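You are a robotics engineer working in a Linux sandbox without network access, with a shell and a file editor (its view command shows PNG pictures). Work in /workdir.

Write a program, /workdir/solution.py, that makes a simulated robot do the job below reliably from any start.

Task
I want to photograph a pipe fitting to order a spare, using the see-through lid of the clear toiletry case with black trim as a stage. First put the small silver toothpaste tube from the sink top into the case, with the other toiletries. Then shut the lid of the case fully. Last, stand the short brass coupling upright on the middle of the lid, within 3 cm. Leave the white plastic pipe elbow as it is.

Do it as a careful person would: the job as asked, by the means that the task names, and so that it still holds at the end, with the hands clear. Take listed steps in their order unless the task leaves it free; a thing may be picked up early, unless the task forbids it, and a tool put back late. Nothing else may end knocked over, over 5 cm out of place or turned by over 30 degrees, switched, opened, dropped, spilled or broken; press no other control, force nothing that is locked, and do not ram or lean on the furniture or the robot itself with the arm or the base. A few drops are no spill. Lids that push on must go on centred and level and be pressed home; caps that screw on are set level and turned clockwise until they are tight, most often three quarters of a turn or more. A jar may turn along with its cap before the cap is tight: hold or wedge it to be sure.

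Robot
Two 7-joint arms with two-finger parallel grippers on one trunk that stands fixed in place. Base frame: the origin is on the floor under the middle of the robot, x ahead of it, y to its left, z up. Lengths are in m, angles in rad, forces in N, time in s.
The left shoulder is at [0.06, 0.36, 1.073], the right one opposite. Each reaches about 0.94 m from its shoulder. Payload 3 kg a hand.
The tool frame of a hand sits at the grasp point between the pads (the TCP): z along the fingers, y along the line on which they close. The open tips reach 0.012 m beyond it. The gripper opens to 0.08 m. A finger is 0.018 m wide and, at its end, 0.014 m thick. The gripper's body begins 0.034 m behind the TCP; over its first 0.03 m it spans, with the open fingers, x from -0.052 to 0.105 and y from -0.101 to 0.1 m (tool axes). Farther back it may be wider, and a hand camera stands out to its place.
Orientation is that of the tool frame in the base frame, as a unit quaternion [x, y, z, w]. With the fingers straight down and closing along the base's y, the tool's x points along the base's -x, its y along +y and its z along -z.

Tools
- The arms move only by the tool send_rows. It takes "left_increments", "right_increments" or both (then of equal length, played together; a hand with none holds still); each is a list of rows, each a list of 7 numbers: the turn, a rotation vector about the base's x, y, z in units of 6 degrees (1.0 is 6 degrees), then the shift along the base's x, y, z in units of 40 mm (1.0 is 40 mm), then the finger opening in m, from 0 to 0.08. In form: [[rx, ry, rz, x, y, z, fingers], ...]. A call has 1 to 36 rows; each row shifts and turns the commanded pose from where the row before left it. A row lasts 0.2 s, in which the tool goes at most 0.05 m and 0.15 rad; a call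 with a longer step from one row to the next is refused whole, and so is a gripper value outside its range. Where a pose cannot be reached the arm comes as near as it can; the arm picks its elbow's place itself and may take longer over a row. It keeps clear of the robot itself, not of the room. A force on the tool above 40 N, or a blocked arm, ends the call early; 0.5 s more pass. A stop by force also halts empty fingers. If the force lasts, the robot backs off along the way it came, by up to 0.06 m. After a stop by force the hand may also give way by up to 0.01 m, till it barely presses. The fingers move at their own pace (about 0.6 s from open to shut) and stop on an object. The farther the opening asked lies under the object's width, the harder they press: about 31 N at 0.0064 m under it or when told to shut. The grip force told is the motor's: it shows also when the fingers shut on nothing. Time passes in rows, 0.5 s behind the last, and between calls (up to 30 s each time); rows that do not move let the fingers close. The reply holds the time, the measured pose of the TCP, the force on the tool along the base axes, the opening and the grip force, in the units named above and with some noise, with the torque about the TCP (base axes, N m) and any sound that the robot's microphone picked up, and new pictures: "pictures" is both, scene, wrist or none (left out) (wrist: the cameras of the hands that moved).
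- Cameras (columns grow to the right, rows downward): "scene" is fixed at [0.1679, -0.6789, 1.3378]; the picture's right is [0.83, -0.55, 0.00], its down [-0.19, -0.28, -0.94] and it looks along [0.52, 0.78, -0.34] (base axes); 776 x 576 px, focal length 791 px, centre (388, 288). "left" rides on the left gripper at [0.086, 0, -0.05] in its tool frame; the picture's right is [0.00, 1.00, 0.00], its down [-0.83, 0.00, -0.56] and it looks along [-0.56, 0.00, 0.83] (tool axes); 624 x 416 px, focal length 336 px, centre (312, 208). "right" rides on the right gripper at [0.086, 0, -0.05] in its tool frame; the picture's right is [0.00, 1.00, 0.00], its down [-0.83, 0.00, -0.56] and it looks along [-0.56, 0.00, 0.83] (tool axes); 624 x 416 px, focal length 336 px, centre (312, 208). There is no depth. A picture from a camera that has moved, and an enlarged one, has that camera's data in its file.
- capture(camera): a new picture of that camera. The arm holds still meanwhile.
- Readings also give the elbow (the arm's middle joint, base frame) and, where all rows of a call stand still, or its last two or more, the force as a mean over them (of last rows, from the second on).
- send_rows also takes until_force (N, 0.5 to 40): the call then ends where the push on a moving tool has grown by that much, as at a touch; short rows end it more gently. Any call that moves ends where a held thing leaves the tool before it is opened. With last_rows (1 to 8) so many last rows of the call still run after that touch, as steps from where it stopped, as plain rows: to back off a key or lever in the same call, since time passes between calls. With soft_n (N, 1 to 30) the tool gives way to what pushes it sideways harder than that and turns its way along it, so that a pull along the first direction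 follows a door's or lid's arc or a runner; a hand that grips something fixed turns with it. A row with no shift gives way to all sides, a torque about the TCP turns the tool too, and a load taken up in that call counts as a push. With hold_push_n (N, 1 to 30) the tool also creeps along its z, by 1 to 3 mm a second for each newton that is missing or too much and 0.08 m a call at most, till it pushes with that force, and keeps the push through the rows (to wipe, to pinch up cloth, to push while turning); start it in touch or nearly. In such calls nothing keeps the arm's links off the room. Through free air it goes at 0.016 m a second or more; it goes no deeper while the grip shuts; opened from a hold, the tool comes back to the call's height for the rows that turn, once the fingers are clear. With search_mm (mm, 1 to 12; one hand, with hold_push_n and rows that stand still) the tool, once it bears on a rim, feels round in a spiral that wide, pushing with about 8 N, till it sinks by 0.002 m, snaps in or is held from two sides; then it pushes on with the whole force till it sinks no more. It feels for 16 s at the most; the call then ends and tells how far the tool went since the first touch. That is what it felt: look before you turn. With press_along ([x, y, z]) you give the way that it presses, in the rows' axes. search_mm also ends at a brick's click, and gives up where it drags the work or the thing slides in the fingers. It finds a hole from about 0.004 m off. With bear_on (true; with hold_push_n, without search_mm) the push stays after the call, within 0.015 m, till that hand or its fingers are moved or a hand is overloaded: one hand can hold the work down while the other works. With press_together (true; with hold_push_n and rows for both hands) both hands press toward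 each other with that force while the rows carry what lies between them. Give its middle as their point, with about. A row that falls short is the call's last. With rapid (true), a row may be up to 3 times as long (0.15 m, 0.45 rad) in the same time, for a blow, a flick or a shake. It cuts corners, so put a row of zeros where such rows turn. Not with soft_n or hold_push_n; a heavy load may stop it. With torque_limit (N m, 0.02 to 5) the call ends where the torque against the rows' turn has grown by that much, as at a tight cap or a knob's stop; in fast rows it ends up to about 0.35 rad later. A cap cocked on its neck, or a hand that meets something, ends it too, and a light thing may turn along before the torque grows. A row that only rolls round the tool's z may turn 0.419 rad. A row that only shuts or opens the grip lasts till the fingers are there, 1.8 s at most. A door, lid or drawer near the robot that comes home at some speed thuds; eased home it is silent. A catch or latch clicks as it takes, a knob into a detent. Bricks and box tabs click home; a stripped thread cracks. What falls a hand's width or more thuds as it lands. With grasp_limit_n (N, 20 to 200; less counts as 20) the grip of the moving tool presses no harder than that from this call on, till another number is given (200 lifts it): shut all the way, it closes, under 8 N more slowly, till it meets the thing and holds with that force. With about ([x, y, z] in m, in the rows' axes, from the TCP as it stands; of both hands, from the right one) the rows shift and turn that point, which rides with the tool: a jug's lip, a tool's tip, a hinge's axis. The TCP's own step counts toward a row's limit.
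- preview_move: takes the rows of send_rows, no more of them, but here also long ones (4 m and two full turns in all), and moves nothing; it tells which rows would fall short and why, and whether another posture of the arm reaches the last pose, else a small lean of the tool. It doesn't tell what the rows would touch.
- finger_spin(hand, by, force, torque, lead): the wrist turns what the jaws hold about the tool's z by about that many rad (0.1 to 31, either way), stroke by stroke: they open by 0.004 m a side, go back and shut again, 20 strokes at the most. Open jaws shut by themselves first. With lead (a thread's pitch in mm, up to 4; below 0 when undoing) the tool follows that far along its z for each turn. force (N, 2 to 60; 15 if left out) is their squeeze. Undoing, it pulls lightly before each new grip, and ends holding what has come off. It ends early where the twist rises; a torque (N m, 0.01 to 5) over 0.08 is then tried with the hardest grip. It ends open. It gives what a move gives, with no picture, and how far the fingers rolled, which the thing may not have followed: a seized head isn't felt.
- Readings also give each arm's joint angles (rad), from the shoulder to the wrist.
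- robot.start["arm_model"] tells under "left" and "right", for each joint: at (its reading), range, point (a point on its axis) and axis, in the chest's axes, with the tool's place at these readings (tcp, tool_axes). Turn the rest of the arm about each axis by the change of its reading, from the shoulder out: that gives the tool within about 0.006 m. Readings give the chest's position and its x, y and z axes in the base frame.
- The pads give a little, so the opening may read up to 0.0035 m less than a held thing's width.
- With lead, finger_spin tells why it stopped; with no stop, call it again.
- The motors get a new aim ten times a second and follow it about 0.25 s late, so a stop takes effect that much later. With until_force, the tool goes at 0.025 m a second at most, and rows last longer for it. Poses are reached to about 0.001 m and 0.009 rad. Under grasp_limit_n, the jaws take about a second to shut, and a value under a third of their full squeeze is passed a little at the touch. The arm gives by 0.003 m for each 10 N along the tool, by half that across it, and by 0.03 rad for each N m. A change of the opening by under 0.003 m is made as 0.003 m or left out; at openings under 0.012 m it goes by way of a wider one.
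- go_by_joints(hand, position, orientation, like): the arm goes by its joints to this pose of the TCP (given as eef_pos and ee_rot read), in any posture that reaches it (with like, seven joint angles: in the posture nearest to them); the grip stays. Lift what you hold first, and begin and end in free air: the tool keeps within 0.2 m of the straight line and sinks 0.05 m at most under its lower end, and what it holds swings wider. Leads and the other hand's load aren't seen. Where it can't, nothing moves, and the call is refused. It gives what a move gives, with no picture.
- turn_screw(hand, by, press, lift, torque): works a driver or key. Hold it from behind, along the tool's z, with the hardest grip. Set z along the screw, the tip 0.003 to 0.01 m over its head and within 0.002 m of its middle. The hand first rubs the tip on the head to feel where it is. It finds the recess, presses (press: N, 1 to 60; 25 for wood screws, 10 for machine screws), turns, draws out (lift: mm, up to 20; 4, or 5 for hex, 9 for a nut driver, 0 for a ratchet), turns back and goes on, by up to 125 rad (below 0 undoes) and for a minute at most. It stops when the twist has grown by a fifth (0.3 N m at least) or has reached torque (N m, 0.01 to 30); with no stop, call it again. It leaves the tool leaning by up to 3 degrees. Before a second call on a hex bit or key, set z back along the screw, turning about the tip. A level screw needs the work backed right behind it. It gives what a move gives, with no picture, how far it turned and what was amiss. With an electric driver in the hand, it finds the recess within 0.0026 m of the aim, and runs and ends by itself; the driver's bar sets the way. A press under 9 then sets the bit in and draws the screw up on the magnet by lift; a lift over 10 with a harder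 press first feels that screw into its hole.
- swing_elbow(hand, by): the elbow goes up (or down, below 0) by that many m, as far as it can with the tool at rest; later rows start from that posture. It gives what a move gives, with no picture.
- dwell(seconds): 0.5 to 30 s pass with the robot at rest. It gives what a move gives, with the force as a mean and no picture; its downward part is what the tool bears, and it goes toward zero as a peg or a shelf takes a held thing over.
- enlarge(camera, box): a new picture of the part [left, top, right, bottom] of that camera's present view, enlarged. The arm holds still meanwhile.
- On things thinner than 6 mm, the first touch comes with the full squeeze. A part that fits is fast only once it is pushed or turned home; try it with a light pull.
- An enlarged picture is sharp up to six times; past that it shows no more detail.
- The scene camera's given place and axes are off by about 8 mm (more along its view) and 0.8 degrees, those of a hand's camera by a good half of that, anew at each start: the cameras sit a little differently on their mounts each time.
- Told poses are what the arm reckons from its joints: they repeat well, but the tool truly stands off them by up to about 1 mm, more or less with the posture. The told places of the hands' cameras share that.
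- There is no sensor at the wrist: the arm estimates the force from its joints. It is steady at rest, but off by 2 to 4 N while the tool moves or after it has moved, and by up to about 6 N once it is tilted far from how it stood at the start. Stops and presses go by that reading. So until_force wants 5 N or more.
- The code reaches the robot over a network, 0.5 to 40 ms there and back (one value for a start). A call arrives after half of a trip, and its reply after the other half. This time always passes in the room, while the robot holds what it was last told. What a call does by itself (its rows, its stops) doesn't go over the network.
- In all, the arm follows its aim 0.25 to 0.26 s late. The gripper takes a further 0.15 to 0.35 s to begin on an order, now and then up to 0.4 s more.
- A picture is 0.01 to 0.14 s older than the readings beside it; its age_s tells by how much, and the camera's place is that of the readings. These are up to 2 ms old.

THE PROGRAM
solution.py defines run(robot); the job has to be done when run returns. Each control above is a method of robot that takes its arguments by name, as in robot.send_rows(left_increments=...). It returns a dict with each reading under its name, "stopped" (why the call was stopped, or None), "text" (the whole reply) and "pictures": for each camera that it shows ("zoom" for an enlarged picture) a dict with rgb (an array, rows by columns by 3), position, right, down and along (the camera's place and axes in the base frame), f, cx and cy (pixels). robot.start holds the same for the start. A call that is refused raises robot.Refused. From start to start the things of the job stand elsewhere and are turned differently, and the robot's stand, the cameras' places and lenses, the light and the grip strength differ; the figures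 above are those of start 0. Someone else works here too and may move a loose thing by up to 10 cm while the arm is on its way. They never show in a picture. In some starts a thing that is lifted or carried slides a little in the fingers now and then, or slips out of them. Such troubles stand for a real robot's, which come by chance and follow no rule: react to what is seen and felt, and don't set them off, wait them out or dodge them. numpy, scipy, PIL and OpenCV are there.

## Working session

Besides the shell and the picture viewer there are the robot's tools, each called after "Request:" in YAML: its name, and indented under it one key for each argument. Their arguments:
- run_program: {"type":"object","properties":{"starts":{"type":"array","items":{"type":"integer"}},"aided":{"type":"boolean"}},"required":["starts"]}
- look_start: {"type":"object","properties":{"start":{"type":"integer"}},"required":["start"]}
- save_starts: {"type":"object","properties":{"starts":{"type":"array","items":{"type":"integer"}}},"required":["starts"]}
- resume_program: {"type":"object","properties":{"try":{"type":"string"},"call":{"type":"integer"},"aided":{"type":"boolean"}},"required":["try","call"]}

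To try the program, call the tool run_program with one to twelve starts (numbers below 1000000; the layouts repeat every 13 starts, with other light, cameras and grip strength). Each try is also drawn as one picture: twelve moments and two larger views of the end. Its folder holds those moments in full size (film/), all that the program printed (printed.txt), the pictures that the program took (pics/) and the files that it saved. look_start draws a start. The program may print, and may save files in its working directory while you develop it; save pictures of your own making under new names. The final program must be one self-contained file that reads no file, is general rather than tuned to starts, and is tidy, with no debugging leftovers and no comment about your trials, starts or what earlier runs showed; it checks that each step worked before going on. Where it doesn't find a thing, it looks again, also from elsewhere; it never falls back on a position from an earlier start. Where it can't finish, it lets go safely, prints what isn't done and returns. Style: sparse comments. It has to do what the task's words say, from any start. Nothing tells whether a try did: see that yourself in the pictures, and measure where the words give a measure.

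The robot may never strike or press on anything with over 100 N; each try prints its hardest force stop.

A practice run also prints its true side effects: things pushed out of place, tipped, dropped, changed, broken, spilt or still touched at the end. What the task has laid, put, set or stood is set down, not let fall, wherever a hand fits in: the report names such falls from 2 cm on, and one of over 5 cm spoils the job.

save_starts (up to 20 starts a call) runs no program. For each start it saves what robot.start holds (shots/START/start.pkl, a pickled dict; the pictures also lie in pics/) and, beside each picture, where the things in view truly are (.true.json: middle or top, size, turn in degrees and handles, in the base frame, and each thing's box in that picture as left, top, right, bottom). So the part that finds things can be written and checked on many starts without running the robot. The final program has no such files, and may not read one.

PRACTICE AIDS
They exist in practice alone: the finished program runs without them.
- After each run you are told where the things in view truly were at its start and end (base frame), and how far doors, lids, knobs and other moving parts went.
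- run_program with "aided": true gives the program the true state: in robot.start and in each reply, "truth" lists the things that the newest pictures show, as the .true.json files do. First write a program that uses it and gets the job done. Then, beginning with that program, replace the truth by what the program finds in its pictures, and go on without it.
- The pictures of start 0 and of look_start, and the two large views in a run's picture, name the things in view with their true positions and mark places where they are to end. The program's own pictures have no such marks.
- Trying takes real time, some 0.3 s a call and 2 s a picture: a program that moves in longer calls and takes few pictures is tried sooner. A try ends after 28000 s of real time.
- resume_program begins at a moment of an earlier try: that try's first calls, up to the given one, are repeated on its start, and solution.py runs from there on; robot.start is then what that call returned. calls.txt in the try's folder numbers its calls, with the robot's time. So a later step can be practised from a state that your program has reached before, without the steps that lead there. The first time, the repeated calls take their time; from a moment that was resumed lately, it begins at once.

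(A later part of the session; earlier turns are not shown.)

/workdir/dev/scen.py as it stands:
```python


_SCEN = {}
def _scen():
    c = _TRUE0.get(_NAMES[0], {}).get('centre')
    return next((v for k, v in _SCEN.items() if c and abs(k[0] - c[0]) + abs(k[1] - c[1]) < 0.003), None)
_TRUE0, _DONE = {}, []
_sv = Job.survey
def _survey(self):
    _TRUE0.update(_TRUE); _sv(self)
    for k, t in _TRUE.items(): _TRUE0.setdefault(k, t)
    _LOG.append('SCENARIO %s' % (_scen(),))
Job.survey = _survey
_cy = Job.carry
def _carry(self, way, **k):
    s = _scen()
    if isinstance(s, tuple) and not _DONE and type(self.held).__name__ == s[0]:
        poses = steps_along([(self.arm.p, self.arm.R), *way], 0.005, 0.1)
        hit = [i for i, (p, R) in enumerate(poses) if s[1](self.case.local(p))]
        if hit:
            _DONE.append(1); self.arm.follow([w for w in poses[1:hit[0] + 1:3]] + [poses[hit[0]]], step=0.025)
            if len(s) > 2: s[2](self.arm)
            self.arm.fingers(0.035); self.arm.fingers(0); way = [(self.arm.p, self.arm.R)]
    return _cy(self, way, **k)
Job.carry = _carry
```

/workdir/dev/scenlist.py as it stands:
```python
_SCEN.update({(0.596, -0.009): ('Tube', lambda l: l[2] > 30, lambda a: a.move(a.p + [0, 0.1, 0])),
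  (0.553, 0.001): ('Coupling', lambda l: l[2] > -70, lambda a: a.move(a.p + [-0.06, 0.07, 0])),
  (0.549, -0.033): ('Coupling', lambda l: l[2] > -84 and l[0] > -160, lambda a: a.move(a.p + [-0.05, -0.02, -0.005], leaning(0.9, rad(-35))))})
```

```bash
cd /workdir && ls dev && wc -l dev/base.py dev/vis.py dev/things.py dev/job.py dev/hook.py dev/scen.py dev/scenlist.py && cat dev/base.py
```

```text
a1.py
ba.py
base.py
ds.py
e1.py
e2.py
e3.py
e4.py
e5.py
e6.py
env.py
geo.py
hook.py
job.py
job_old.py
lg.sh
lib.py
mk.sh
model0.py
mont.py
mounts.pkl
mounts2.pkl
opt1.py
scen.py
scenlist.py
t1.py
t10.py
t11.py
t12.py
t13.py
t14.py
t15.py
t16.py
t17.py
t18.py
t19.py
t2.py
t20.py
t21.py
t22.py
t3.py
t4.py
t5.py
t6.py
t7.py
t8.py
t9.py
things.py
tl.py
vis.py
  220 dev/base.py
  251 dev/vis.py
  280 dev/things.py
  472 dev/job.py
   78 dev/hook.py
   25 dev/scen.py
    3 dev/scenlist.py
 1329 total
import copy
from collections import namedtuple
from functools import lru_cache
from itertools import product

import numpy as np
import cv2
from scipy.ndimage import maximum_filter
from scipy.optimize import least_squares, minimize
from scipy.spatial import ConvexHull
from scipy.spatial.distance import cdist
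from scipy.spatial.transform import Rotation as Rot

MM = 0.001
UP = np.array([0.0, 0.0, 1.0])
DOWN = np.diag([-1.0, 1.0, -1.0])
CAM_AT = np.array([0.086, 0.0, -0.051])
CAM_AXES = np.array([[0, 1, 0], [-0.8270, 0, -0.5622], [-0.5622, 0, 0.8270]]).T
OPEN = 0.046
rad = np.radians


def unit(v):
    v = np.asarray(v, float)
    return v / np.linalg.norm(v)


def turn(vector):
    return Rot.from_rotvec(vector).as_matrix()


def heading(v):
    return np.arctan2(v[1], v[0])


def level(angle):
    return np.array([np.cos(angle), np.sin(angle), 0.0])


def join(tilt, yaw):
    return turn(tilt) @ turn(UP * yaw) @ DOWN


def split(R):
    """Tool orientation as tilt vector and yaw, the yaw unwrapped into the wrist's range."""
    axis = np.cross(-UP, R[:, 2])
    n = np.linalg.norm(axis)
    tilt = axis / n * np.arctan2(n, -R[2, 2]) if n > 1e-9 else np.zeros(3)
    yaw = heading((turn(-tilt) @ R @ DOWN)[:, 0])
    return tilt, (yaw + rad(100)) % (2 * np.pi) - rad(100)


def suits_wrist(R):
    return rad(-68) < split(R)[1] < rad(222)


def leaning(yaw, lean, roll=0.0):
    """Hand that faces along yaw with its camera behind, leaning back and rolled sideways."""
    return turn(UP * yaw) @ turn([roll, 0, 0]) @ turn([0, -lean, 0]) @ DOWN


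def looking(camera, target, yaw):
    along = unit(target - camera)
    right = level(yaw + np.pi / 2)
    right = unit(right - along * (along @ right))
    R = Rot.from_matrix(np.array([right, np.cross(along, right), along]).T @ CAM_AXES.T).as_matrix()
    return camera - R @ CAM_AT, R


def steps_along(way, step, swing):
    poses = [way[0]]
    for (p, R), (p2, R2) in zip(way, way[1:]):
        (t, yaw), (t2, yaw2) = split(R), split(R2)
        n = max(np.linalg.norm(p2 - p) / step, np.hypot(np.linalg.norm(t2 - t), yaw2 - yaw) / swing, 1)
        poses += [(p + (p2 - p) * k, join(t + (t2 - t) * k, yaw + (yaw2 - yaw) * k))
                  for k in np.linspace(0, 1, int(np.ceil(n)) + 1)[1:]]
    return poses


class Arm:
    def __init__(self, robot, side):
        self.robot, self.side = robot, side
        self.read(robot.start)
        self.grip, self.text = min(self.opening, 0.08), ''

    def read(self, reply):
        self.reply = reply
        self.p = np.array(reply[self.side + '_eef_pos'])
        self.R = Rot.from_quat(reply[self.side + '_ee_rot']).as_matrix()
        self.opening = reply[self.side + '_opening']
        self.force = np.array(reply[self.side + '_contact_force'])
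        return reply

    def rows(self, way, step=0.035, swing=0.12):
        poses = steps_along([(self.p, self.R), *way], step, swing)
        return [[float(x) for x in (*Rot.from_matrix(R2 @ R.T).as_rotvec() / rad(6), *(p2 - p) / 0.04, self.grip)]
                for (p, R), (p2, R2) in zip(poses, poses[1:])]

    def send(self, rows, **options):
        self.text = ''
        for i in range(0, len(rows), 36):
            self.read(self.robot.send_rows(**{self.side + '_increments': rows[i:i + 36]}, **options))
            self.text += self.reply['text']
            if self.reply['stopped']:
                break
        return self.reply

    def follow(self, way, grip=None, step=0.035, swing=0.12, **options):
        """Goes through the poses; true if the last one was reached."""
        if grip is not None:
            self.grip = grip
        self.send(self.rows(way, step, swing), **options)
        p, R = way[-1]
        return np.linalg.norm(self.p - p) < 4 * MM and Rot.from_matrix(self.R @ R.T).magnitude() < 0.04

    def reaches(self, way):
        preview = self.robot.preview_move(**{self.side + '_increments': self.rows(way, 0.1, 0.4)})
        return self.side + ' hand would fall short' not in preview

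    def move(self, p, R=None, **options):
        return self.follow([(p, self.R if R is None else R)], **options)

    def fingers(self, grip, **options):
        self.grip = float(np.clip(grip, 0, 0.08))
        self.send([[0, 0, 0, 0, 0, 0, self.grip]], **options)
        return self.opening


def corners(xs, ys, zs):
    return list(product(xs, ys, zs))


def hand_parts(opening):
    """Corner points of the hand's convex parts in the tool frame."""
    half = opening / 2 / MM
    body = [(18, 95, -34), (21, 101, -43), (29, 98, -90), (32, 85, -110)]
    finger = [(9, 0, 12), (9, 14.5, 12), (9, 0, -8), (10.5, 26.5, -22), (10.5, 26.5, -34), (10.5, 10, -34)]
    parts = [[c for x, y, z in body for c in corners((-x, x), (-y, y), (z,))],
             corners((-52, -28), (-16, 16), (-86, -48)),
             [(x, y, z) for x, z in [(93, -48), (107, -69), (85, -85), (70, -64)] for y in (-14, 14)],
             corners((-45, 45), (-90, 90), (-230, -108))]
    parts += [[(sx * x, side * (half + y), z) for x, y, z in finger for sx in (1, -1)] for side in (1, -1)]
    return [np.array(part) * MM for part in parts]


class Solid:
    """The hand, with what it holds, as convex parts."""

    def __init__(self, opening, held=()):
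        parts = hand_parts(opening) + list(held)
        self.points = np.vstack(parts)
        self.faces = [np.unique(ConvexHull(part).equations.round(6), axis=0) for part in parts]

    def gaps(self, p, R, cloud):
        local = (cloud - p) @ R
        return np.min([(local @ f[:, :3].T + f[:, 3]).max(1) for f in self.faces], axis=0)

    def placed(self, p, R):
        return p + self.points @ R.T


empty_hand = lru_cache(Solid)


class Case:
    """Pose of the case. Its frame, in mm: origin mid-hinge, u to the back, v along the hinge, z up."""

    def __init__(self, hinge, yaw, angle):
        self.hinge, self.yaw, self.angle = np.array(hinge, float), yaw, angle
        self.axes = turn(UP * yaw)

    def at(self, *uvz):
        return self.hinge + np.stack(np.broadcast_arrays(*uvz), -1) * MM @ self.axes.T

    def local(self, p):
        return (p - self.hinge) @ self.axes / MM

    def on_lid(self, out, v, height, angle=None):
        angle = self.angle if angle is None else angle
        c, s = np.cos(angle), np.sin(angle)
        return self.at(-out * c + height * s, v, out * s + height * c)

    def outside(self, points):
        u, v, z = np.moveaxis(self.local(points), -1, 0)
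        return (abs(u + 33) > 42) | (abs(v) > 100) | (z < -100) | (z > 10)

    def cloud(self, trim=2):
        v, u, bar = np.linspace(-94, 94, 40), np.linspace(-68, 2, 15), np.linspace(-29, 29, 13)
        dome = np.interp(abs(v), [0, 35, 62, 78, 94], [24, 24, 22, 16, 0])
        pieces = [self.on_lid(a, v, h) for a in np.linspace(0, 72, 15) for h in (0, dome)]
        pieces += [self.on_lid(82 + 8 * np.cos(t), bar, -8 + 8 * np.sin(t)) for t in np.arange(8) * np.pi / 4]
        for z in np.linspace(-2, -95, 12):
            w = np.interp(-z, [0, 50], [0, 7]) + trim
            pieces += [self.at(-67.5 - w, v, z), self.at(1.5 + w, v, z), self.at(u, -95 - w, z), self.at(u, 95 + w, z)]
        return np.vstack(pieces)


class Sink:
    """The fixtures, placed by the case, which stands on the back right corner of the counter."""

    def __init__(self, case):
        self.corner = case.hinge - UP * 0.113
        self.counter, self.basin = self.corner[2], self.corner + [-0.1755, 0.227, 0]
        x, y, around = np.linspace(-0.12, 0.12, 25), np.linspace(-0.21, 0.21, 43), np.arange(12) * np.pi / 6
        rim = corners(x, (-0.21, 0.21), (0,)) + corners((-0.12, 0.12), y, (0,))
        stopper = [[0.026, -0.006, z] + 0.016 * level(a) for a in around for z in (-0.112, -0.1)]
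        self.cloud = self.basin + np.vstack([rim, stopper])

    def trough(self, points):
        return self.counter - 0.127 * np.maximum(1 - (abs(points[..., 1] - self.basin[1]) / 0.216) ** 2.2, 0)

    def floor(self, points):
        wall = self.counter - 3.8 * np.maximum(0.118 - abs(points[..., 0] - self.basin[0]), 0)
        return np.maximum(self.trough(points), wall)

    def gap(self, points):
        """How well the points keep off the floor, the tap and the window."""
        x, y, z = (points - self.corner).T
        tap = np.max([np.interp(z, [0.06, 0.11], [-0.06, -0.11]) - x, 0.13 - y, z - 0.253], axis=0)
        return min(4 * (points[:, 2] - self.floor(points)).min(), tap.min(), 0.08 - x.max())
```

```bash
cd /workdir && cat dev/things.py
```

```text
def log_colour(view):
    rgb = view.rgb.astype(np.float32)
    return np.log(rgb + 0.1 * np.percentile(rgb, 75))


def cool(view):
    return view.map(log_colour) @ np.float32([-1, -3, 4])


def steel(view):
    return view.map(cool) + 0.6 * view.map(dark)


def gloss(view):
    return view.map(cool) - view.map(dark)


def navy(view):
    return 0.5 * view.map(cool) + view.map(dark)


def brass(view):
    r, g, b = np.moveaxis(view.map(log_colour), -1, 0)
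    return 2 * (g - b) - 2 * np.maximum(r - 1.6 * g + 0.6 * b, 0)


def blobs(views, kind, points, radius):
    """How much each point stands out as a patch of that kind and size, in the views that show it."""
    total, weakest, count = 0, np.inf, 0
    for view in views:
        size = radius * view.f / np.maximum(view.depth(points), 0.05)
        pixels, response = view.pixels(points), np.zeros(points.shape[:-1], np.float32)
        scale = np.clip(np.round(2 * np.log2(0.45 * size)), 3, 8)
        for s in np.unique(scale):
            patch = view.map(kind, 2 ** (s / 2)) - view.map(kind, 2 ** (s / 2 + 1.5))
            response = np.where(scale == s, sample(patch, pixels), response)
        seen = view.sees(pixels) > 0.5
        total, count = total + response * seen, count + seen
        weakest = np.minimum(weakest, np.where(seen, response, np.inf))
    enough = count >= min(2, len(views))
    return np.where(enough, (total / np.maximum(count, 1) + np.minimum(weakest, 9)) / 2, -1)


def peaks(views, kind, radius, low, high, allowed, n):
    grid = np.stack(np.meshgrid(*[np.arange(a, b + 1e-6, 0.006) for a, b in zip(low[::-1], high[::-1])],
                                indexing='ij')[::-1], -1)
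    response = np.where(allowed(grid), blobs(views, kind, grid, radius), -1)
    top = (response == maximum_filter(response, 5)) & (response > 0)
    return grid[top][np.argsort(-response[top])[:n]]


def rounded_box(x0, x1, y, z, r):
    ball = normalised(np.array([c for c in corners(*[(-1, 0, 1)] * 3) if any(c)], float)) * r
    core = np.array(corners((x0 + r, x1 - r), (r - y, y - r), (r - z, z - r)))
    points = (core[:, None] + ball).reshape(-1, 3)
    return points[ConvexHull(points).vertices] * MM


def circle(x, radius):
    return np.array([(x, radius * np.cos(a), radius * np.sin(a)) for a in np.arange(20) * np.pi / 10]) * MM


STAGE = (-33.5, 0, 39.5)
Grasp = namedtuple('Grasp', 'cost offset R back opening')


class Thing:
    """A loose thing, posed by its middle and the yaw and pitch of its long axis."""
    match = 0.0

    def __init__(self, pose):
        self.pose = np.array(pose, float)
        self.middle, self.yaw, self.pitch = self.pose[:3], self.pose[3], self.pose[4]
        self.axes = turn([self.pitch * np.sin(self.yaw), -self.pitch * np.cos(self.yaw), 0]) @ turn(UP * self.yaw)
        self.axis = self.axes[:, 0]

    def distance(self, other):
        return np.linalg.norm(self.cloud() - other.cloud(), axis=1).max()

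    def in_hand(self, p, R):
        """The thing in the frame of the hand that grips it: x away from the camera, y across the fingers."""
        (x, _, z), (along, _, up) = (self.middle - p) @ R @ DOWN, self.axis @ R @ DOWN
        return type(self)([x, 0, z, np.pi * (along < 0), np.arctan2(up, abs(along))])

    def any_grasps(self):
        """Grips anywhere along the thing, also askew, so that it turns as the fingers close."""
        for yaw, lean, roll in product(range(0, 360, 15), (-36, -26, -15, 0, 12, 24), (0, 8, -8, 16, -16)):
            skew, R = abs((yaw + 90) % 180 - 90), leaning(self.yaw + rad(yaw), rad(lean), rad(roll))
            for along, height in product(self.holds, (0.006, 0.0095) if skew <= self.most_skew else ()):
                yield Grasp(0.05 * skew + 0.1 * abs(roll) + 40 * abs(along) + 400 * height,
                            along * self.axis + UP * height, R, -R[:, 2], self.span(rad(skew)) + 0.013)

    def hull(self, view, shape):
        return cv2.convexHull(view.pixels(self.middle + shape @ self.axes.T).astype(np.float32))[:, 0]

    def edge(self, view, shape, kind, width):
        """Points round the shape's outline, the contrast there for edges of that width in mm, and which are in view."""
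        ring = self.hull(view, shape)
        ring = polyline(np.vstack([ring, ring[:1]]), 65)
        points, outward = (ring[1:] + ring[:-1]) / 2, normalised(np.diff(ring, axis=0)) @ [[0, -1], [1, 0]]
        width = view.widths.setdefault(width, np.clip(width * MM * view.f / view.depth(self.middle), 1, 14))
        return points, view.contrast(kind, points, outward, width), view.sees(points)

    def score(self, views, width):
        return sum(self.weights @ self.contrasts(view, width)[:, 0] for view in views)

    def merit(self, views):
        return self.match + self.score(views, 1.5) / len(views)

    def fitted(self, views, free, widths=(5, 2.5, 1)):
        def posed(x):
            pose = self.pose.copy()
            pose[free] = x
            return type(self)(pose)

        for view in views:
            view.widths.clear()
        steps = np.array([MM, MM, MM, self.turn_step, self.turn_step])[free]
        thing = posed(climb(lambda x, width: posed(x).score(views, width), self.pose[free], steps, widths)[0])
        match, seen = sum(thing.contrasts(view, 1.5) for view in views).T
        thing.match = (self.checks @ (match / np.maximum(seen, 0.6))).min()
        return thing


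class Tube(Thing):
    cap, body = rounded_box(47.5, 72, 10.3, 10.3, 4), rounded_box(-72, 46, 12, 11, 6)
    shape = np.vstack([cap, body])
    face = np.array(corners((-67, 41.5), (-8, 8), (10.3,))) * MM
    weights, checks = np.array([0.5, 0.25, 0.25]), np.array([[0.5, 0, 0.5], [0, 0.7, 0]])
    turn_step, sure = 0.02, 0.24
    holds, most_skew = (0, 0.025, -0.025, 0.045, -0.045), 45
    name = 'toothpaste tube'

    def cloud(self):
        return self.middle + np.array(corners(np.linspace(-72.5, 72.5, 20), (-13, 13), (-11, 11))) * MM @ self.axes.T

    def span(self, skew):
        return 0.026 / np.cos(skew) + 0.018 * np.tan(skew)

    def contrasts(self, view, width):
        _, whole, whole_seen = self.edge(view, self.shape, steel, width)
        _, face, face_seen = self.edge(view, self.face, gloss, width)
        points, cap, cap_seen = self.edge(view, self.cap, navy, width)
        if (view.eye - self.middle) @ self.axis < 0.03:
            body = self.hull(view, self.body)
            cap_seen = cap_seen * [cv2.pointPolygonTest(body, tuple(p), False) < 0 for p in points]
        return np.array([[(c * seen).mean(), seen.mean()]
                         for c, seen in ((whole, whole_seen), (cap, cap_seen), (face, face_seen))])

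    @classmethod
    def resting(cls, sink, cap, yaw):
        """The tube with its cap there, flat on the counter or with its tail on the basin's floor."""
        ahead, pitch = level(yaw), 0.0
        if sink.floor(cap - 0.06 * ahead) == sink.counter:
            return cls([*(cap - 0.06 * ahead)[:2], sink.counter + 0.011, yaw, 0])
        for _ in range(3):
            rise = cap[2] - 0.013 - sink.trough(cap - 0.125 * np.cos(pitch) * ahead)
            pitch = np.arcsin(np.clip(rise / 0.125, -0.7, 0.7))
        return cls([*(cap - 0.06 * (np.cos(pitch) * ahead + np.sin(pitch) * UP)), yaw, pitch])

    @classmethod
    def search(cls, views, low, high, case, sink):
        """Tries a body in every direction from each likely cap, then fits the best few."""
        def allowed(points):
            height = points[..., 2] - sink.floor(points)
            return case.outside(points) & (height > -0.03) & (points[..., 2] < sink.counter + 0.03)

        tubes = set()
        for cap in peaks(views, navy, 0.012, low, high, allowed, 20):
            fan = [cls.resting(sink, cap, yaw) for yaw in rad(np.arange(0, 360, 5))]
            bodies = np.array([t.middle + np.outer(np.linspace(-0.065, 0.035, 6), t.axis) for t in fan])
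            for kind in (steel, gloss):
                body = np.clip(blobs(views, kind, bodies, 0.013), -0.2, 0.3).mean(-1) - ~allowed(bodies).all(-1)
                tubes.add(fan[body.argmax()])
        tubes = sorted(tubes, key=lambda t: -t.score(views, 5))[:4]
        tubes = [t.fitted(views, [0, 1, 2, 3] if t.pitch else [0, 1, 3]) for t in tubes]
        return max(tubes, key=lambda t: t.merit(views), default=None)

    def grasps(self, case):
        """Grips on either end, with the rest of the tube pointing away from the hand's camera."""
        options = []
        for far, reach in ((1, 0.055), (-1, 0.06)):
            for lean in (15, 8, 0, 24):
                for roll in (0, 7, -7, 14, -14):
                    R = leaning(heading(far * self.axis), rad(lean) + far * self.pitch, rad(roll))
                    offset = -far * reach * self.axis + self.axes[:, 2] * (5.5 + 0.62 * abs(roll)) * MM
                    cost = 0.1 * abs(lean - 15) + 0.3 * abs(roll) + (far < 0) + 0.5 * abs(split(R)[1] - 1.3)
                    options.append(Grasp(cost, offset, R, UP, OPEN))
        return options

    def pressed(self, side, lean):
        """The hand's pose with both open fingertips on the tube's top."""
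        R = leaning(self.yaw + side * np.pi / 2, lean)
        return self.middle - 0.012 * self.axis + UP * 0.011 - R @ [0.009 * np.sign(lean), 0, 0.012], R

    def placing(self, case):
        """For the tube in the hand's frame: poses in front of, over and in the case, slanted to clear lid and rim."""
        on_cap = self.axis[0] < 0
        middle, angles = ((-32, 2, 0), (88, 20, -42)) if on_cap else ((-31, 4, 2), (88, 24, -46))
        slant = case.axes @ Rot.from_euler('ZYX', angles, degrees=True).as_matrix()
        R = slant @ leaning(0, self.pitch if on_cap else -self.pitch)
        p = case.at(*middle) - R @ DOWN @ self.middle
        return [(p + case.axes @ shift * MM, R) for shift in ((-70, 0, 60), (-30, 0, 60), (0, 0, 0))]

    def held_as(self, view):
        """The held tube shows too little of itself to be measured."""
        return self


class Coupling(Thing):
    shape = np.vstack([circle(-17, 11), circle(17, 11)])
    bore = circle(17, 7.8)
    weights, checks = np.array([0.6, 0.4]), np.array([[1, 0]])
    turn_step, sure = 0.06, 0.4
    holds, most_skew = (0, 0.009, -0.009), 90
    name = 'brass coupling'

    def cloud(self):
        return self.middle + np.vstack([circle(x, 11.5) for x in (-17, 0, 17)]) @ self.axes.T

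    def span(self, skew):
        return 0.023 * np.cos(skew) + 0.034 * np.sin(skew)

    def standing(self):
        return abs(self.axis[2]) > 0.9

    def contrasts(self, view, width):
        facing = unit(view.eye - self.middle) @ self.axis
        _, whole, whole_seen = self.edge(view, self.shape, brass, width)
        _, bore, bore_seen = self.edge(view, self.bore * np.sign(facing), dark, min(width, 1.5))
        bore_seen = bore_seen * np.clip(3 * abs(facing) - 0.5, 0, 1)
        return np.array([[(c * seen).mean(), seen.mean()] for c, seen in ((whole, whole_seen), (bore, bore_seen))])

    @classmethod
    def search(cls, views, low, high, case, sink):
        """Fits the likeliest brass patches, both standing and lying."""
        spots = [cls([*spot, 0, np.pi / 2]) for spot in peaks(views, brass, 0.013, low, high, case.outside, 12)]
        found = []
        for spot in sorted(spots, key=lambda c: -c.score(views, 5))[:3]:
            lying = max((cls([*spot.middle, yaw, 0]) for yaw in rad(np.arange(0, 180, 15))),
                        key=lambda c: c.score(views, 2.5))
            found += [spot.fitted(views, [0, 1, 2]), lying.fitted(views, [0, 1, 2, 3])]
        return max(found, key=lambda c: c.merit(views), default=None)

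    def grasps(self, case):
        """Leaning grips, so that the hand can lean toward the robot when the coupling is upright."""
        if self.standing():
            yaws, leans = case.yaw + rad(np.arange(-180, 180, 15)), (20, 30, -20, -30, -45, -55)
        else:
            yaws, leans = (self.yaw, self.yaw + np.pi), (-38, -46, -30, 28, -22, 20, -14, 14)
        options = []
        for yaw in yaws:
            for rank, lean in enumerate(leans):
                R = leaning(yaw, rad(lean))
                away = unit(R[:, 2] * [1, 1, 0]) @ case.axes[:, 0]
                height = 0.0045 if self.standing() else 0.0065
                options.append(Grasp(2 * (1 - away) + 0.6 * rank, UP * height, R, -R[:, 2], OPEN))
        return options

    def placing(self, case):
        """For the coupling in the hand's frame: poses in front of, over and on the middle of the lid."""
        lean = np.arctan(self.axis[0] / self.axis[2])
        R = leaning(case.yaw + np.pi * (lean < 0), lean)
        p = case.at(*STAGE) - R @ DOWN @ self.middle
        return [(p + case.axes @ shift * MM, R) for shift in ((-85, 0, 15), (0, 0, 10), (0, 0, 0))]

    def held_as(self, view):
        """For the coupling in the hand's frame: where it shows between the fingers."""
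        def slid(shift):
            return Coupling(self.pose + [shift[0], 0, shift[1], 0, 0])

        def match(shift, width):
            contrast, seen = slid(shift).contrasts(view, width)[0]
            return contrast / max(seen, 0.3) - 4 * np.linalg.norm(shift)

        shifts = np.array(list(product(range(-18, 19, 3), range(-24, 7, 2)))) * MM
        shift, best = climb(match, max(shifts, key=lambda shift: match(shift, 1.5)), MM, (1.5, 0.8))
        return slid(shift) if best > self.sure else self
```

```bash
cd /workdir && cat dev/job.py
```

```text
class Stuck(Exception):
    """The job can't be finished."""


class Lost(Exception):
    """The thing is no longer in the hand, and not in its place."""


class Job:
    def __init__(self, robot):
        self.robot, self.arm = robot, Arm(robot, 'right')
        self.mount = np.zeros(6)
        self.case = self.sink = self.empty_case = None
        self.things, self.sightings = {}, {}
        self.held, self.origin, self.trail = None, None, []

    # Moving

    def hand(self, opening):
        return Solid(opening, [self.held.cloud() @ DOWN] if self.held else [])

    def obstacles(self, but=None):
        return np.vstack([self.case.cloud(), self.sink.cloud] + [t.cloud() for t in self.things.values() if type(t) is not but])

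    def gap(self, solid, poses, cloud):
        least = 0.05
        for p, R in poses:
            points = solid.placed(p, R)
            near = cloud[((cloud > points.min(0) - least) & (cloud < points.max(0) + least)).all(1)]
            least = min(least, solid.gaps(p, R, near).min(initial=least), self.sink.gap(points))
        return least

    def travel(self, p, R, grip):
        """Goes straight to the pose, or over the top where something is in the way."""
        arm = self.arm
        here, way = (arm.p, arm.R), [(p, R)]
        if self.case:
            solid, cloud = self.hand(max(arm.opening, grip)), self.obstacles()
            enough = min(0.02, self.gap(solid, [here, (p, R)], cloud) - MM)
            for rise in (0, 0.04, 0.08, 0.14, 0.2):
                if self.gap(solid, steps_along([here, *way], 0.02, 0.15), cloud) > enough:
                    break
                top = max(arm.p[2], p[2]) + rise
                way = [(np.r_[arm.p[:2], top], arm.R), (np.r_[p[:2], top], R), (p, R)]
        return arm.follow(way, grip=grip)

    # Looking

    def look(self):
        return View(self.robot.capture(camera='right')['pictures']['right'], self.mount, self.arm.opening)

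    def look_at(self, target, offset, yaw):
        """A picture of the target with the camera at that offset from it, or drawn back if it's tight there."""
        for back in np.arange(0, 0.21, 0.025):
            pose = looking(target + offset + [-back, 0, 0.6 * back], target, yaw)
            if not self.case or self.gap(empty_hand(0.08), [pose], self.obstacles()) > 0.02:
                break
        self.travel(*pose, 0.08)
        return self.look()

    def look_twice(self, target, shots):
        shots = sorted(shots, key=lambda shot: abs(shot[1] - split(self.arm.R)[1]))
        return [self.look_at(target, np.array(offset), yaw) for offset, yaw in shots]

    def look_over(self, target, height):
        return self.look_twice(target, [(height * np.array([-0.25, 0, 1]), 0.0), (height * np.array([0, -0.4, 0.9]), 1.25)])

    def case_views(self):
        case = self.case
        return self.look_twice(case.at(-30, 0, 0), [(case.axes @ [-0.16, 0, 0.21], case.yaw),
                                                    (case.axes @ [-0.09, -0.14, 0.2], case.yaw + 1)])

    def search_for_case(self):
        self.case = None
        for middle in ((0.56, 0.0), (0.58, 0.15), (0.58, -0.15)):
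            views = self.look_over(np.r_[middle, 0.86], 0.44)
            if not self.mount.any():
                views.append(View(self.robot.start['pictures']['right'], self.mount, self.robot.start['right_opening']))
                self.mount = calibrate(views)
            for angle in (92, 0, 45):
                case = search_case(views, rad(angle))
                if case.match > 0.3:
                    self.case, self.sink = case, self.sink or Sink(case)
                    return
        raise Stuck('the case was not found')

    def find_case(self):
        """Measures the case's pose and lid angle from close by, searching anew if it isn't where it was."""
        for attempt in range(3):
            if attempt or not self.case:
                self.search_for_case()
            views, old = self.case_views(), self.case
            guess = max((Case(old.hinge, old.yaw, angle) for angle in [old.angle, *rad(np.arange(0, 96, 4))]),
                        key=lambda c: trim_match(c, views, 6)[0].sum())
            self.case = fit_case(guess, views, (8, 4, 2, 1.2))
            if self.case.match > 0.3:
                return views
        raise Stuck('the case could not be made out')

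    def case_unmoved(self, view):
        match, seen = trim_match(self.case, [view], 5)
        return match.sum() > 0.1 * seen.sum()

    def spot(self, kind, views, low, high):
        views = [view.past(self.case) for view in views]
        thing = kind.search(views, low, high, self.case, self.sink)
        return thing if thing and thing.match > 0.75 * kind.sure else None

    def find(self, kind, near=None, views=None):
        """Looks over the sink top from one place after another, and checks each find from close by."""
        case = self.case
        self.things.pop(kind, None)
        front = case.at(-200, 0, -100)
        places = [front, front + [0, 0.2, -0.04], front + [-0.13, 0, 0], front + [0.06, 0.08, 0], front + [-0.08, 0.35, 0]]
        for place in [None] * bool(views) + [near] * (near is not None) + places:
            if place is not None:
                views = self.look_over(np.r_[place[:2], min(place[2], front[2])], 0.36)
            thing = self.spot(kind, views, case.hinge + [-0.5, -0.25, -0.25], case.hinge + [-0.02, 0.45, -0.04])
            if thing:
                views, room = self.look_over(thing.middle, 0.23), np.ptp(thing.shape[:, 0]) * 0.6
                thing = self.spot(kind, views, thing.middle - room, thing.middle + room)
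            if thing and thing.match > kind.sure:
                self.things[kind], self.sightings[kind] = thing, [view.past(case) for view in views]
                return True
        return False

    def need(self, kind, near=None, views=None):
        if not self.find(kind, near, views):
            raise Stuck(f'the {kind.name} was not found')

    def still_there(self, kind):
        """Checks in a new picture that the thing hasn't moved, and sharpens its pose."""
        thing, view = self.things[kind], self.look()
        if self.case.local(thing.middle)[2] < 0:
            view = view.past(self.case)
        free = [0, 1] if thing.pitch == np.pi / 2 else [0, 1, 3]
        seen = thing.fitted([view], free, (2.5, 1))
        if seen.match < kind.sure or seen.distance(thing) > 0.007:
            return False
        self.sightings[kind] = self.sightings[kind][-2:] + [view]
        self.things[kind] = thing.fitted(self.sightings[kind], free, (2, 1))
        return True

    def caps_in_case(self, views):
        """How much each point inside the case looks like the tube's dark cap."""
        grid = np.meshgrid(np.arange(-58, -7, 4), np.arange(-84, 85, 4), np.arange(-84, -15, 6), indexing='ij')
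        return blobs(views, navy, self.case.at(*grid), 0.012)

    def tube_is_in(self, views):
        return (self.caps_in_case(views) - maximum_filter(self.empty_case, 3)).max() > 0.3

    def coupling_on_lid(self, views):
        case, reach = self.case, np.array([0.06, 0.1, 0.012])
        middle = case.at(*STAGE)
        coupling = Coupling.search(views, middle - reach, middle + reach, case, self.sink)
        if coupling and coupling.match > Coupling.sure and coupling.middle[2] > case.hinge[2] + 0.01:
            self.things[Coupling], self.sightings[Coupling] = coupling, views
            return coupling

    def survey(self):
        Arm(self.robot, 'left').move(np.array([0.4, 0.38, 1.32]))
        self.empty_case = self.caps_in_case(self.find_case())
        self.sink = Sink(self.case)
        views = self.look_over(self.case.at(-230, 0, -100), 0.36)
        self.need(Coupling, views=views)
        self.need(Tube, views=views)

    # Picking up and carrying

    def clear_grasps(self, thing, grasps, room):
        """The grasps that leave the hand that much room on its way in, the tight ones at a higher cost."""
        cloud = self.obstacles(type(thing))
        for grasp in grasps:
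            solid, p = empty_hand(round(grasp.opening, 3)), thing.middle + grasp.offset
            if self.sink.gap(solid.placed(p, grasp.R)) > room and suits_wrist(grasp.R):
                gap = self.gap(solid, [(p + grasp.back * h, grasp.R) for h in (0, 0.02, 0.04, 0.07, 0.1)], cloud)
                if gap > room:
                    yield grasp._replace(cost=grasp.cost + max(0.011 - gap, 0) / MM)

    def best_grasp(self, thing, grasps, failed):
        def cost(grasp):
            return grasp.cost + sum(5 for other in failed if np.trace(other.R.T @ grasp.R) > 2.9)

        for grasp in sorted(self.clear_grasps(thing, grasps, 0.003), key=cost)[:20]:
            if self.arm.reaches([(thing.middle + grasp.offset + grasp.back * h, grasp.R) for h in (0.1, 0)]):
                return grasp

    def close_on(self, kind, grasp, trusted):
        """Comes in along the grasp's way, watching the thing, and grips it; says how that went."""
        arm = self.arm

        def over(height):
            return self.things[kind].middle + grasp.offset + grasp.back * height, grasp.R

        if not self.travel(*over(0.1), grasp.opening):
            return 'missed'
        outcome = 'missed'
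        for height in (0.04, 0.0):
            if not self.still_there(kind) and not trusted:
                outcome = 'moved'
                break
            if not arm.move(*over(height), step=0.005, until_force=8):
                break
        else:
            if 0.018 < arm.fingers(0, grasp_limit_n=200) < grasp.opening - 0.006:
                self.held, self.origin = self.things.pop(kind).in_hand(arm.p, arm.R), (arm.p, arm.R)
                self.trail = []
                return 'held'
            arm.fingers(grasp.opening)
        arm.move(*over(0.1), step=0.02)
        return outcome

    def pick(self, kind):
        """Grips the thing so that it can be placed, first shifting it if need be; gives the way back out."""
        failed, trusted = [], False
        for _ in range(7):
            thing = self.things[kind]
            near, grasp = thing.middle, self.best_grasp(thing, thing.grasps(self.case), failed)
            shifting = not grasp and (kind is Coupling or near[2] < self.sink.counter)
            if shifting:
                grasp = self.best_grasp(thing, thing.any_grasps(), failed)
            outcome = self.close_on(kind, grasp, trusted) if grasp else self.make_room(thing)
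            if outcome == 'missed':
                failed.append(grasp)
            elif outcome == 'held':
                if not shifting:
                    return grasp.back
                near = self.lay_out(grasp.back)
            if near[2] < self.case.hinge[2] or not self.coupling_on_lid(self.find_case()):
                self.need(kind, near)
            trusted = self.things[kind].distance(thing) < 0.004
        raise Stuck(f'the {kind.name} could not be picked up')

    def lay_out(self, back):
        """Lays the held thing on a free part of the counter."""
        arm, R = self.arm, self.arm.R
        solid, cloud, load = self.hand(0.055), self.obstacles(), self.held.cloud() @ DOWN @ R.T
        spots = [self.sink.corner + [x, y, -load[:, 2].min()] - load.mean(0) * [1, 1, 0]
                 for x in (-0.23, -0.26, -0.2, -0.29, -0.17) for y in (-0.04, -0.02, -0.06)]
        p = max(spots, key=lambda p: min(self.gap(solid, [(p + UP * 0.006, R)], cloud), 0.015))
        top = max(p[2], arm.p[2]) + 0.045
        lifted = arm.p + back / back[2] * (top - arm.p[2])
        self.carry([(lifted, R), (np.r_[p[0], lifted[1], top], R), (np.r_[p[:2], top], R)], step=0.015)
        self.lower(p, R)
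        self.let_go(0.055, -0.07 * R[:, 2])
        return p

    def way_to_room(self, tube):
        """Poses in which the fingertips, on top of the tube, draw it along the counter to where it can be gripped."""
        solid, cloud = empty_hand(OPEN), self.obstacles(Tube)
        moves = [np.array([x, 0, 0, spin, 0]) for x in np.arange(-0.15, 0.1, 0.03) for spin in rad(np.arange(-75, 76, 25))]
        for move in sorted(moves, key=lambda move: np.hypot(move[0], 0.1 * move[3])):
            tubes = [Tube(tube.pose + share * move) for share in np.linspace(0, 1, 7)]
            gaps = [cdist(t.cloud(), cloud).min() for t in tubes]
            supported = self.sink.corner[0] - tubes[-1].middle[0] < 0.33 or move[0] >= 0
            if supported and min(gaps) > min(gaps[0] - MM, 0.008) and next(self.clear_grasps(tubes[-1], tubes[-1].grasps(self.case), 0.008), None):
                for lean, side in product(rad([15, 0, 30]), (1, -1)):
                    way = [t.pressed(side, lean) for t in tubes]
                    way.insert(0, (way[0][0] + UP * 0.07, way[0][1]))
                    if all(suits_wrist(R) for _, R in way) and self.gap(solid, way, cloud) > 0.004:
                        return way

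    def make_room(self, thing):
        arm, way = self.arm, isinstance(thing, Tube) and not thing.pitch and self.way_to_room(thing)
        if not way:
            raise Stuck(f'there is no room to grip the {thing.name}')
        if self.travel(*way[0], OPEN) and self.still_there(Tube):
            arm.move(*way[1], step=0.005, until_force=8)
            if np.linalg.norm(arm.p - way[1][0]) < 0.006:
                arm.follow(way[1:2] * 3 + way[2:], step=0.005, swing=0.05, hold_push_n=8, press_along=[0, 0, -1])
            arm.move(arm.p + UP * 0.07, step=0.02)

    def carry(self, way, **options):
        arm = self.arm
        arrived = arm.follow(way, **options)
        if arm.opening < 0.012 or 'left the tool' in arm.text:
            self.held = None
            arm.move(arm.p + UP * 0.05)
            raise Lost
        return arrived

    def way_up(self, back, front):
        """A way for the held thing that stays low over the counter and rises in front of the case."""
        arm, case = self.arm, self.case
        solid, cloud, R = self.hand(arm.opening), self.obstacles(), arm.R
        load = self.held.cloud() @ DOWN @ R.T
        depth = max(self.sink.counter - arm.p[2] - load[:, 2].min(), 0)
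        points = solid.placed(np.zeros(3), R)
        ahead = (points[points[:, 2] < 0.2] @ case.axes[:, 0]).max()
        ways = []
        for lift in np.array([0.01, 0.045, 0.1]) + depth + 0.03 * (depth > 0.01):
            for extra in (0.0, 0.03, 0.07):
                foot = case.at(-105 - (ahead + extra) / MM, -load.mean(0) @ case.axes[:, 1] / MM, 0)
                for out in (UP, back / back[2]):
                    way = [(arm.p + out * lift, R), (np.r_[foot[:2], arm.p[2] + lift], R),
                           (np.r_[foot[:2], front[0][2] - 0.02], R)]
                    gap = self.gap(solid, steps_along([*way, front], 0.015, 0.1), cloud)
                    if gap > 0.008:
                        return way
                    ways.append((gap, way))
        return max(ways, key=lambda way: way[0])[1]

    def has_slid(self, view, width):
        seen = self.held.held_as(view.from_hand())
        if seen.distance(self.held) < 0.007:
            return abs(self.arm.opening - width) > 0.0007
        self.held = seen
        return True

    def lower(self, p, R):
        """Lowers the held thing toward the pose and a little beyond; true if it came to rest on something."""
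        for _ in range(3):
            self.carry([(p - UP * 0.005, R)], step=0.003, until_force=5)
            if self.arm.p[2] < p[2] + 0.003:
                break
        return bool(self.arm.reply['stopped'])

    def let_go(self, opening, away):
        self.arm.fingers(opening)
        self.held = None
        self.arm.move(self.arm.p + away, step=0.015)

    def set_down(self):
        """Sets the held thing on the counter, or else back where it was taken."""
        arm, (origin, R) = self.arm, self.origin
        if self.trail:
            self.carry(self.trail[::-1], step=0.02)
        bottom = (self.held.cloud() @ DOWN @ R.T)[:, 2].min()
        if not self.lower(np.r_[arm.p[:2], self.sink.counter - bottom], R):
            top = max(arm.p[2], origin[2]) + 0.02
            self.carry([(np.r_[arm.p[:2], top], R), (np.r_[origin[:2], top], R)], step=0.015)
            self.lower(origin, R)
        self.let_go(OPEN, -0.07 * R[:, 2])

    def bring(self, kind, fussy):
        """Picks the thing up and holds it over its place; gives the pose in which to let it go."""
        arm = self.arm
        back = self.pick(kind)
        width = arm.opening
        lifted, foot, raised = self.way_up(back, self.held.placing(self.case)[0])
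        fine = self.carry([lifted, foot], step=0.01) and not (self.has_slid(self.look(), width) and fussy)
        if fine:
            self.trail = [raised]
            fine = self.carry([raised, self.held.placing(self.case)[0]], step=0.025)
        if fine:
            view = self.look()
            self.has_slid(view, width)
            front, over, goal = self.held.placing(self.case)
            if self.case_unmoved(view):
                self.trail += [front, over]
                if self.carry([front, over], step=0.015):
                    return goal
        self.set_down()
        raise Lost

    # The three steps

    def pack_tube(self):
        arm = self.arm
        for attempt in range(6):
            try:
                p, R = self.bring(Tube, fussy=attempt < 2)
                self.carry([(p, R)], step=0.005, until_force=8)
                packed = np.linalg.norm(arm.p - p) < 0.012
                if packed:
                    self.let_go(arm.opening + 0.007, self.case.axes @ [-0.035, 0, 0.045])
                else:
                    self.set_down()
            except Lost:
                packed = False
            near = arm.p
            if self.tube_is_in(self.find_case()):
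                return
            if not self.find(Tube, near):
                if packed:
                    return
                raise Stuck('the tube was lost')
        raise Stuck('the tube could not be brought into the case')

    def swing_lid(self):
        """Pinches the handle and leads it round the hinge, so that the light case isn't tipped; true if it came along."""
        arm, case, end = self.arm, self.case, rad(38)

        def hand(angle, out):
            share = (rad(92) - angle) / (rad(92) - end)
            R = join(-case.axes[:, 1] * rad(22 + 26 * share), case.yaw + np.pi / 2)
            return case.on_lid(out, -5, 2 * share - 10, angle), R

        p, R = hand(case.angle, 88)
        if not (self.travel(p + case.on_lid(52, 0, -10) - case.hinge, R, 0.035) and self.case_unmoved(self.look())):
            return False
        swung = arm.move(p, R, step=0.005, until_force=8) and arm.fingers(0, grasp_limit_n=20) > 0.008
        if swung:
            # A slight pull away from the hinge is harmless; a push would shoot the case backward.
            arc = [hand(a, 88 + 2 * (np.cos(a) - np.cos(case.angle))) for a in np.linspace(case.angle, end, 9)[1:]]
            swung = arm.follow(arc, step=0.005, swing=0.04)
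        arm.fingers(0.03, grasp_limit_n=200)
        out = (arm.p - case.hinge) - case.axes[:, 1] * ((arm.p - case.hinge) @ case.axes[:, 1])
        arm.move(arm.p + unit(out) * 0.028, step=0.01)
        if swung:
            self.case = Case(case.hinge, case.yaw, end)
        return swung

    def press_lid(self):
        """Pushes the handle down with the shut fingertips till the catch clicks; true if it did."""
        arm, case = self.arm, self.case
        R = join(-case.axes[:, 1] * rad(20), case.yaw + np.pi / 2)
        behind = np.cross(case.axes[:, 1], -R[:, 2])

        def tips(angle, above=0.0):
            return case.on_lid(82, -5, -8, angle) - R[:, 2] * (0.02 + above) - behind * 0.004

        if not (self.travel(tips(case.angle, 0.015), R, 0.0) and self.case_unmoved(self.look())):
            return False
        arm.follow([(tips(a), R) for a in np.linspace(max(case.angle, rad(4)), rad(4), 6)], step=0.005, until_force=20)
        for depth in np.arange(0, 0.0151, 0.0015):
            if 'click' in arm.text or np.linalg.norm(arm.force) > 30:
                break
            arm.move(tips(rad(2), -depth), R, step=0.002)
        heard = arm.text
        arm.move(arm.p - R[:, 2] * 0.045, R, step=0.015)
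        self.case = Case(case.hinge, case.yaw, 0.0)
        return 'click' in heard + arm.text

    def shut_lid(self):
        for _ in range(5):
            clicked = (self.case.angle < rad(48) or self.swing_lid()) and self.press_lid()
            self.find_case()
            if self.case.angle < rad(2 if clicked else 1):
                return
        raise Stuck('the catch did not take')

    def stand_coupling(self):
        arm = self.arm
        for attempt in range(6):
            try:
                p, R = self.bring(Coupling, fussy=attempt < 2)
                self.lower(p, R)
                self.let_go(OPEN, -0.07 * R[:, 2])
            except Lost:
                pass
            near = arm.p
            coupling = self.coupling_on_lid(self.find_case())
            if not coupling:
                self.need(Coupling, near)
            elif coupling.standing() and np.linalg.norm((coupling.middle - self.case.at(*STAGE))[:2]) < 0.022:
                return
        raise Stuck('the coupling would not stand on the lid')

    def stand_clear(self):
        try:
            if self.held:
                self.set_down()
        except Lost:
            pass
        self.arm.move(self.arm.p + [-0.05, 0, 0.08])


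def run(robot):
    job = Job(robot)
    steps = [('put the tube into the case', job.pack_tube), ('shut the lid', job.shut_lid),
             ('stand the coupling on the lid', job.stand_coupling)]
    try:
        job.survey()
        while steps:
            steps[0][1]()
            steps.pop(0)
    except (Stuck, robot.Refused) as why:
        print(f"Not done: {', '.join(name for name, _ in steps)} ({why}).")
    job.stand_clear()
```

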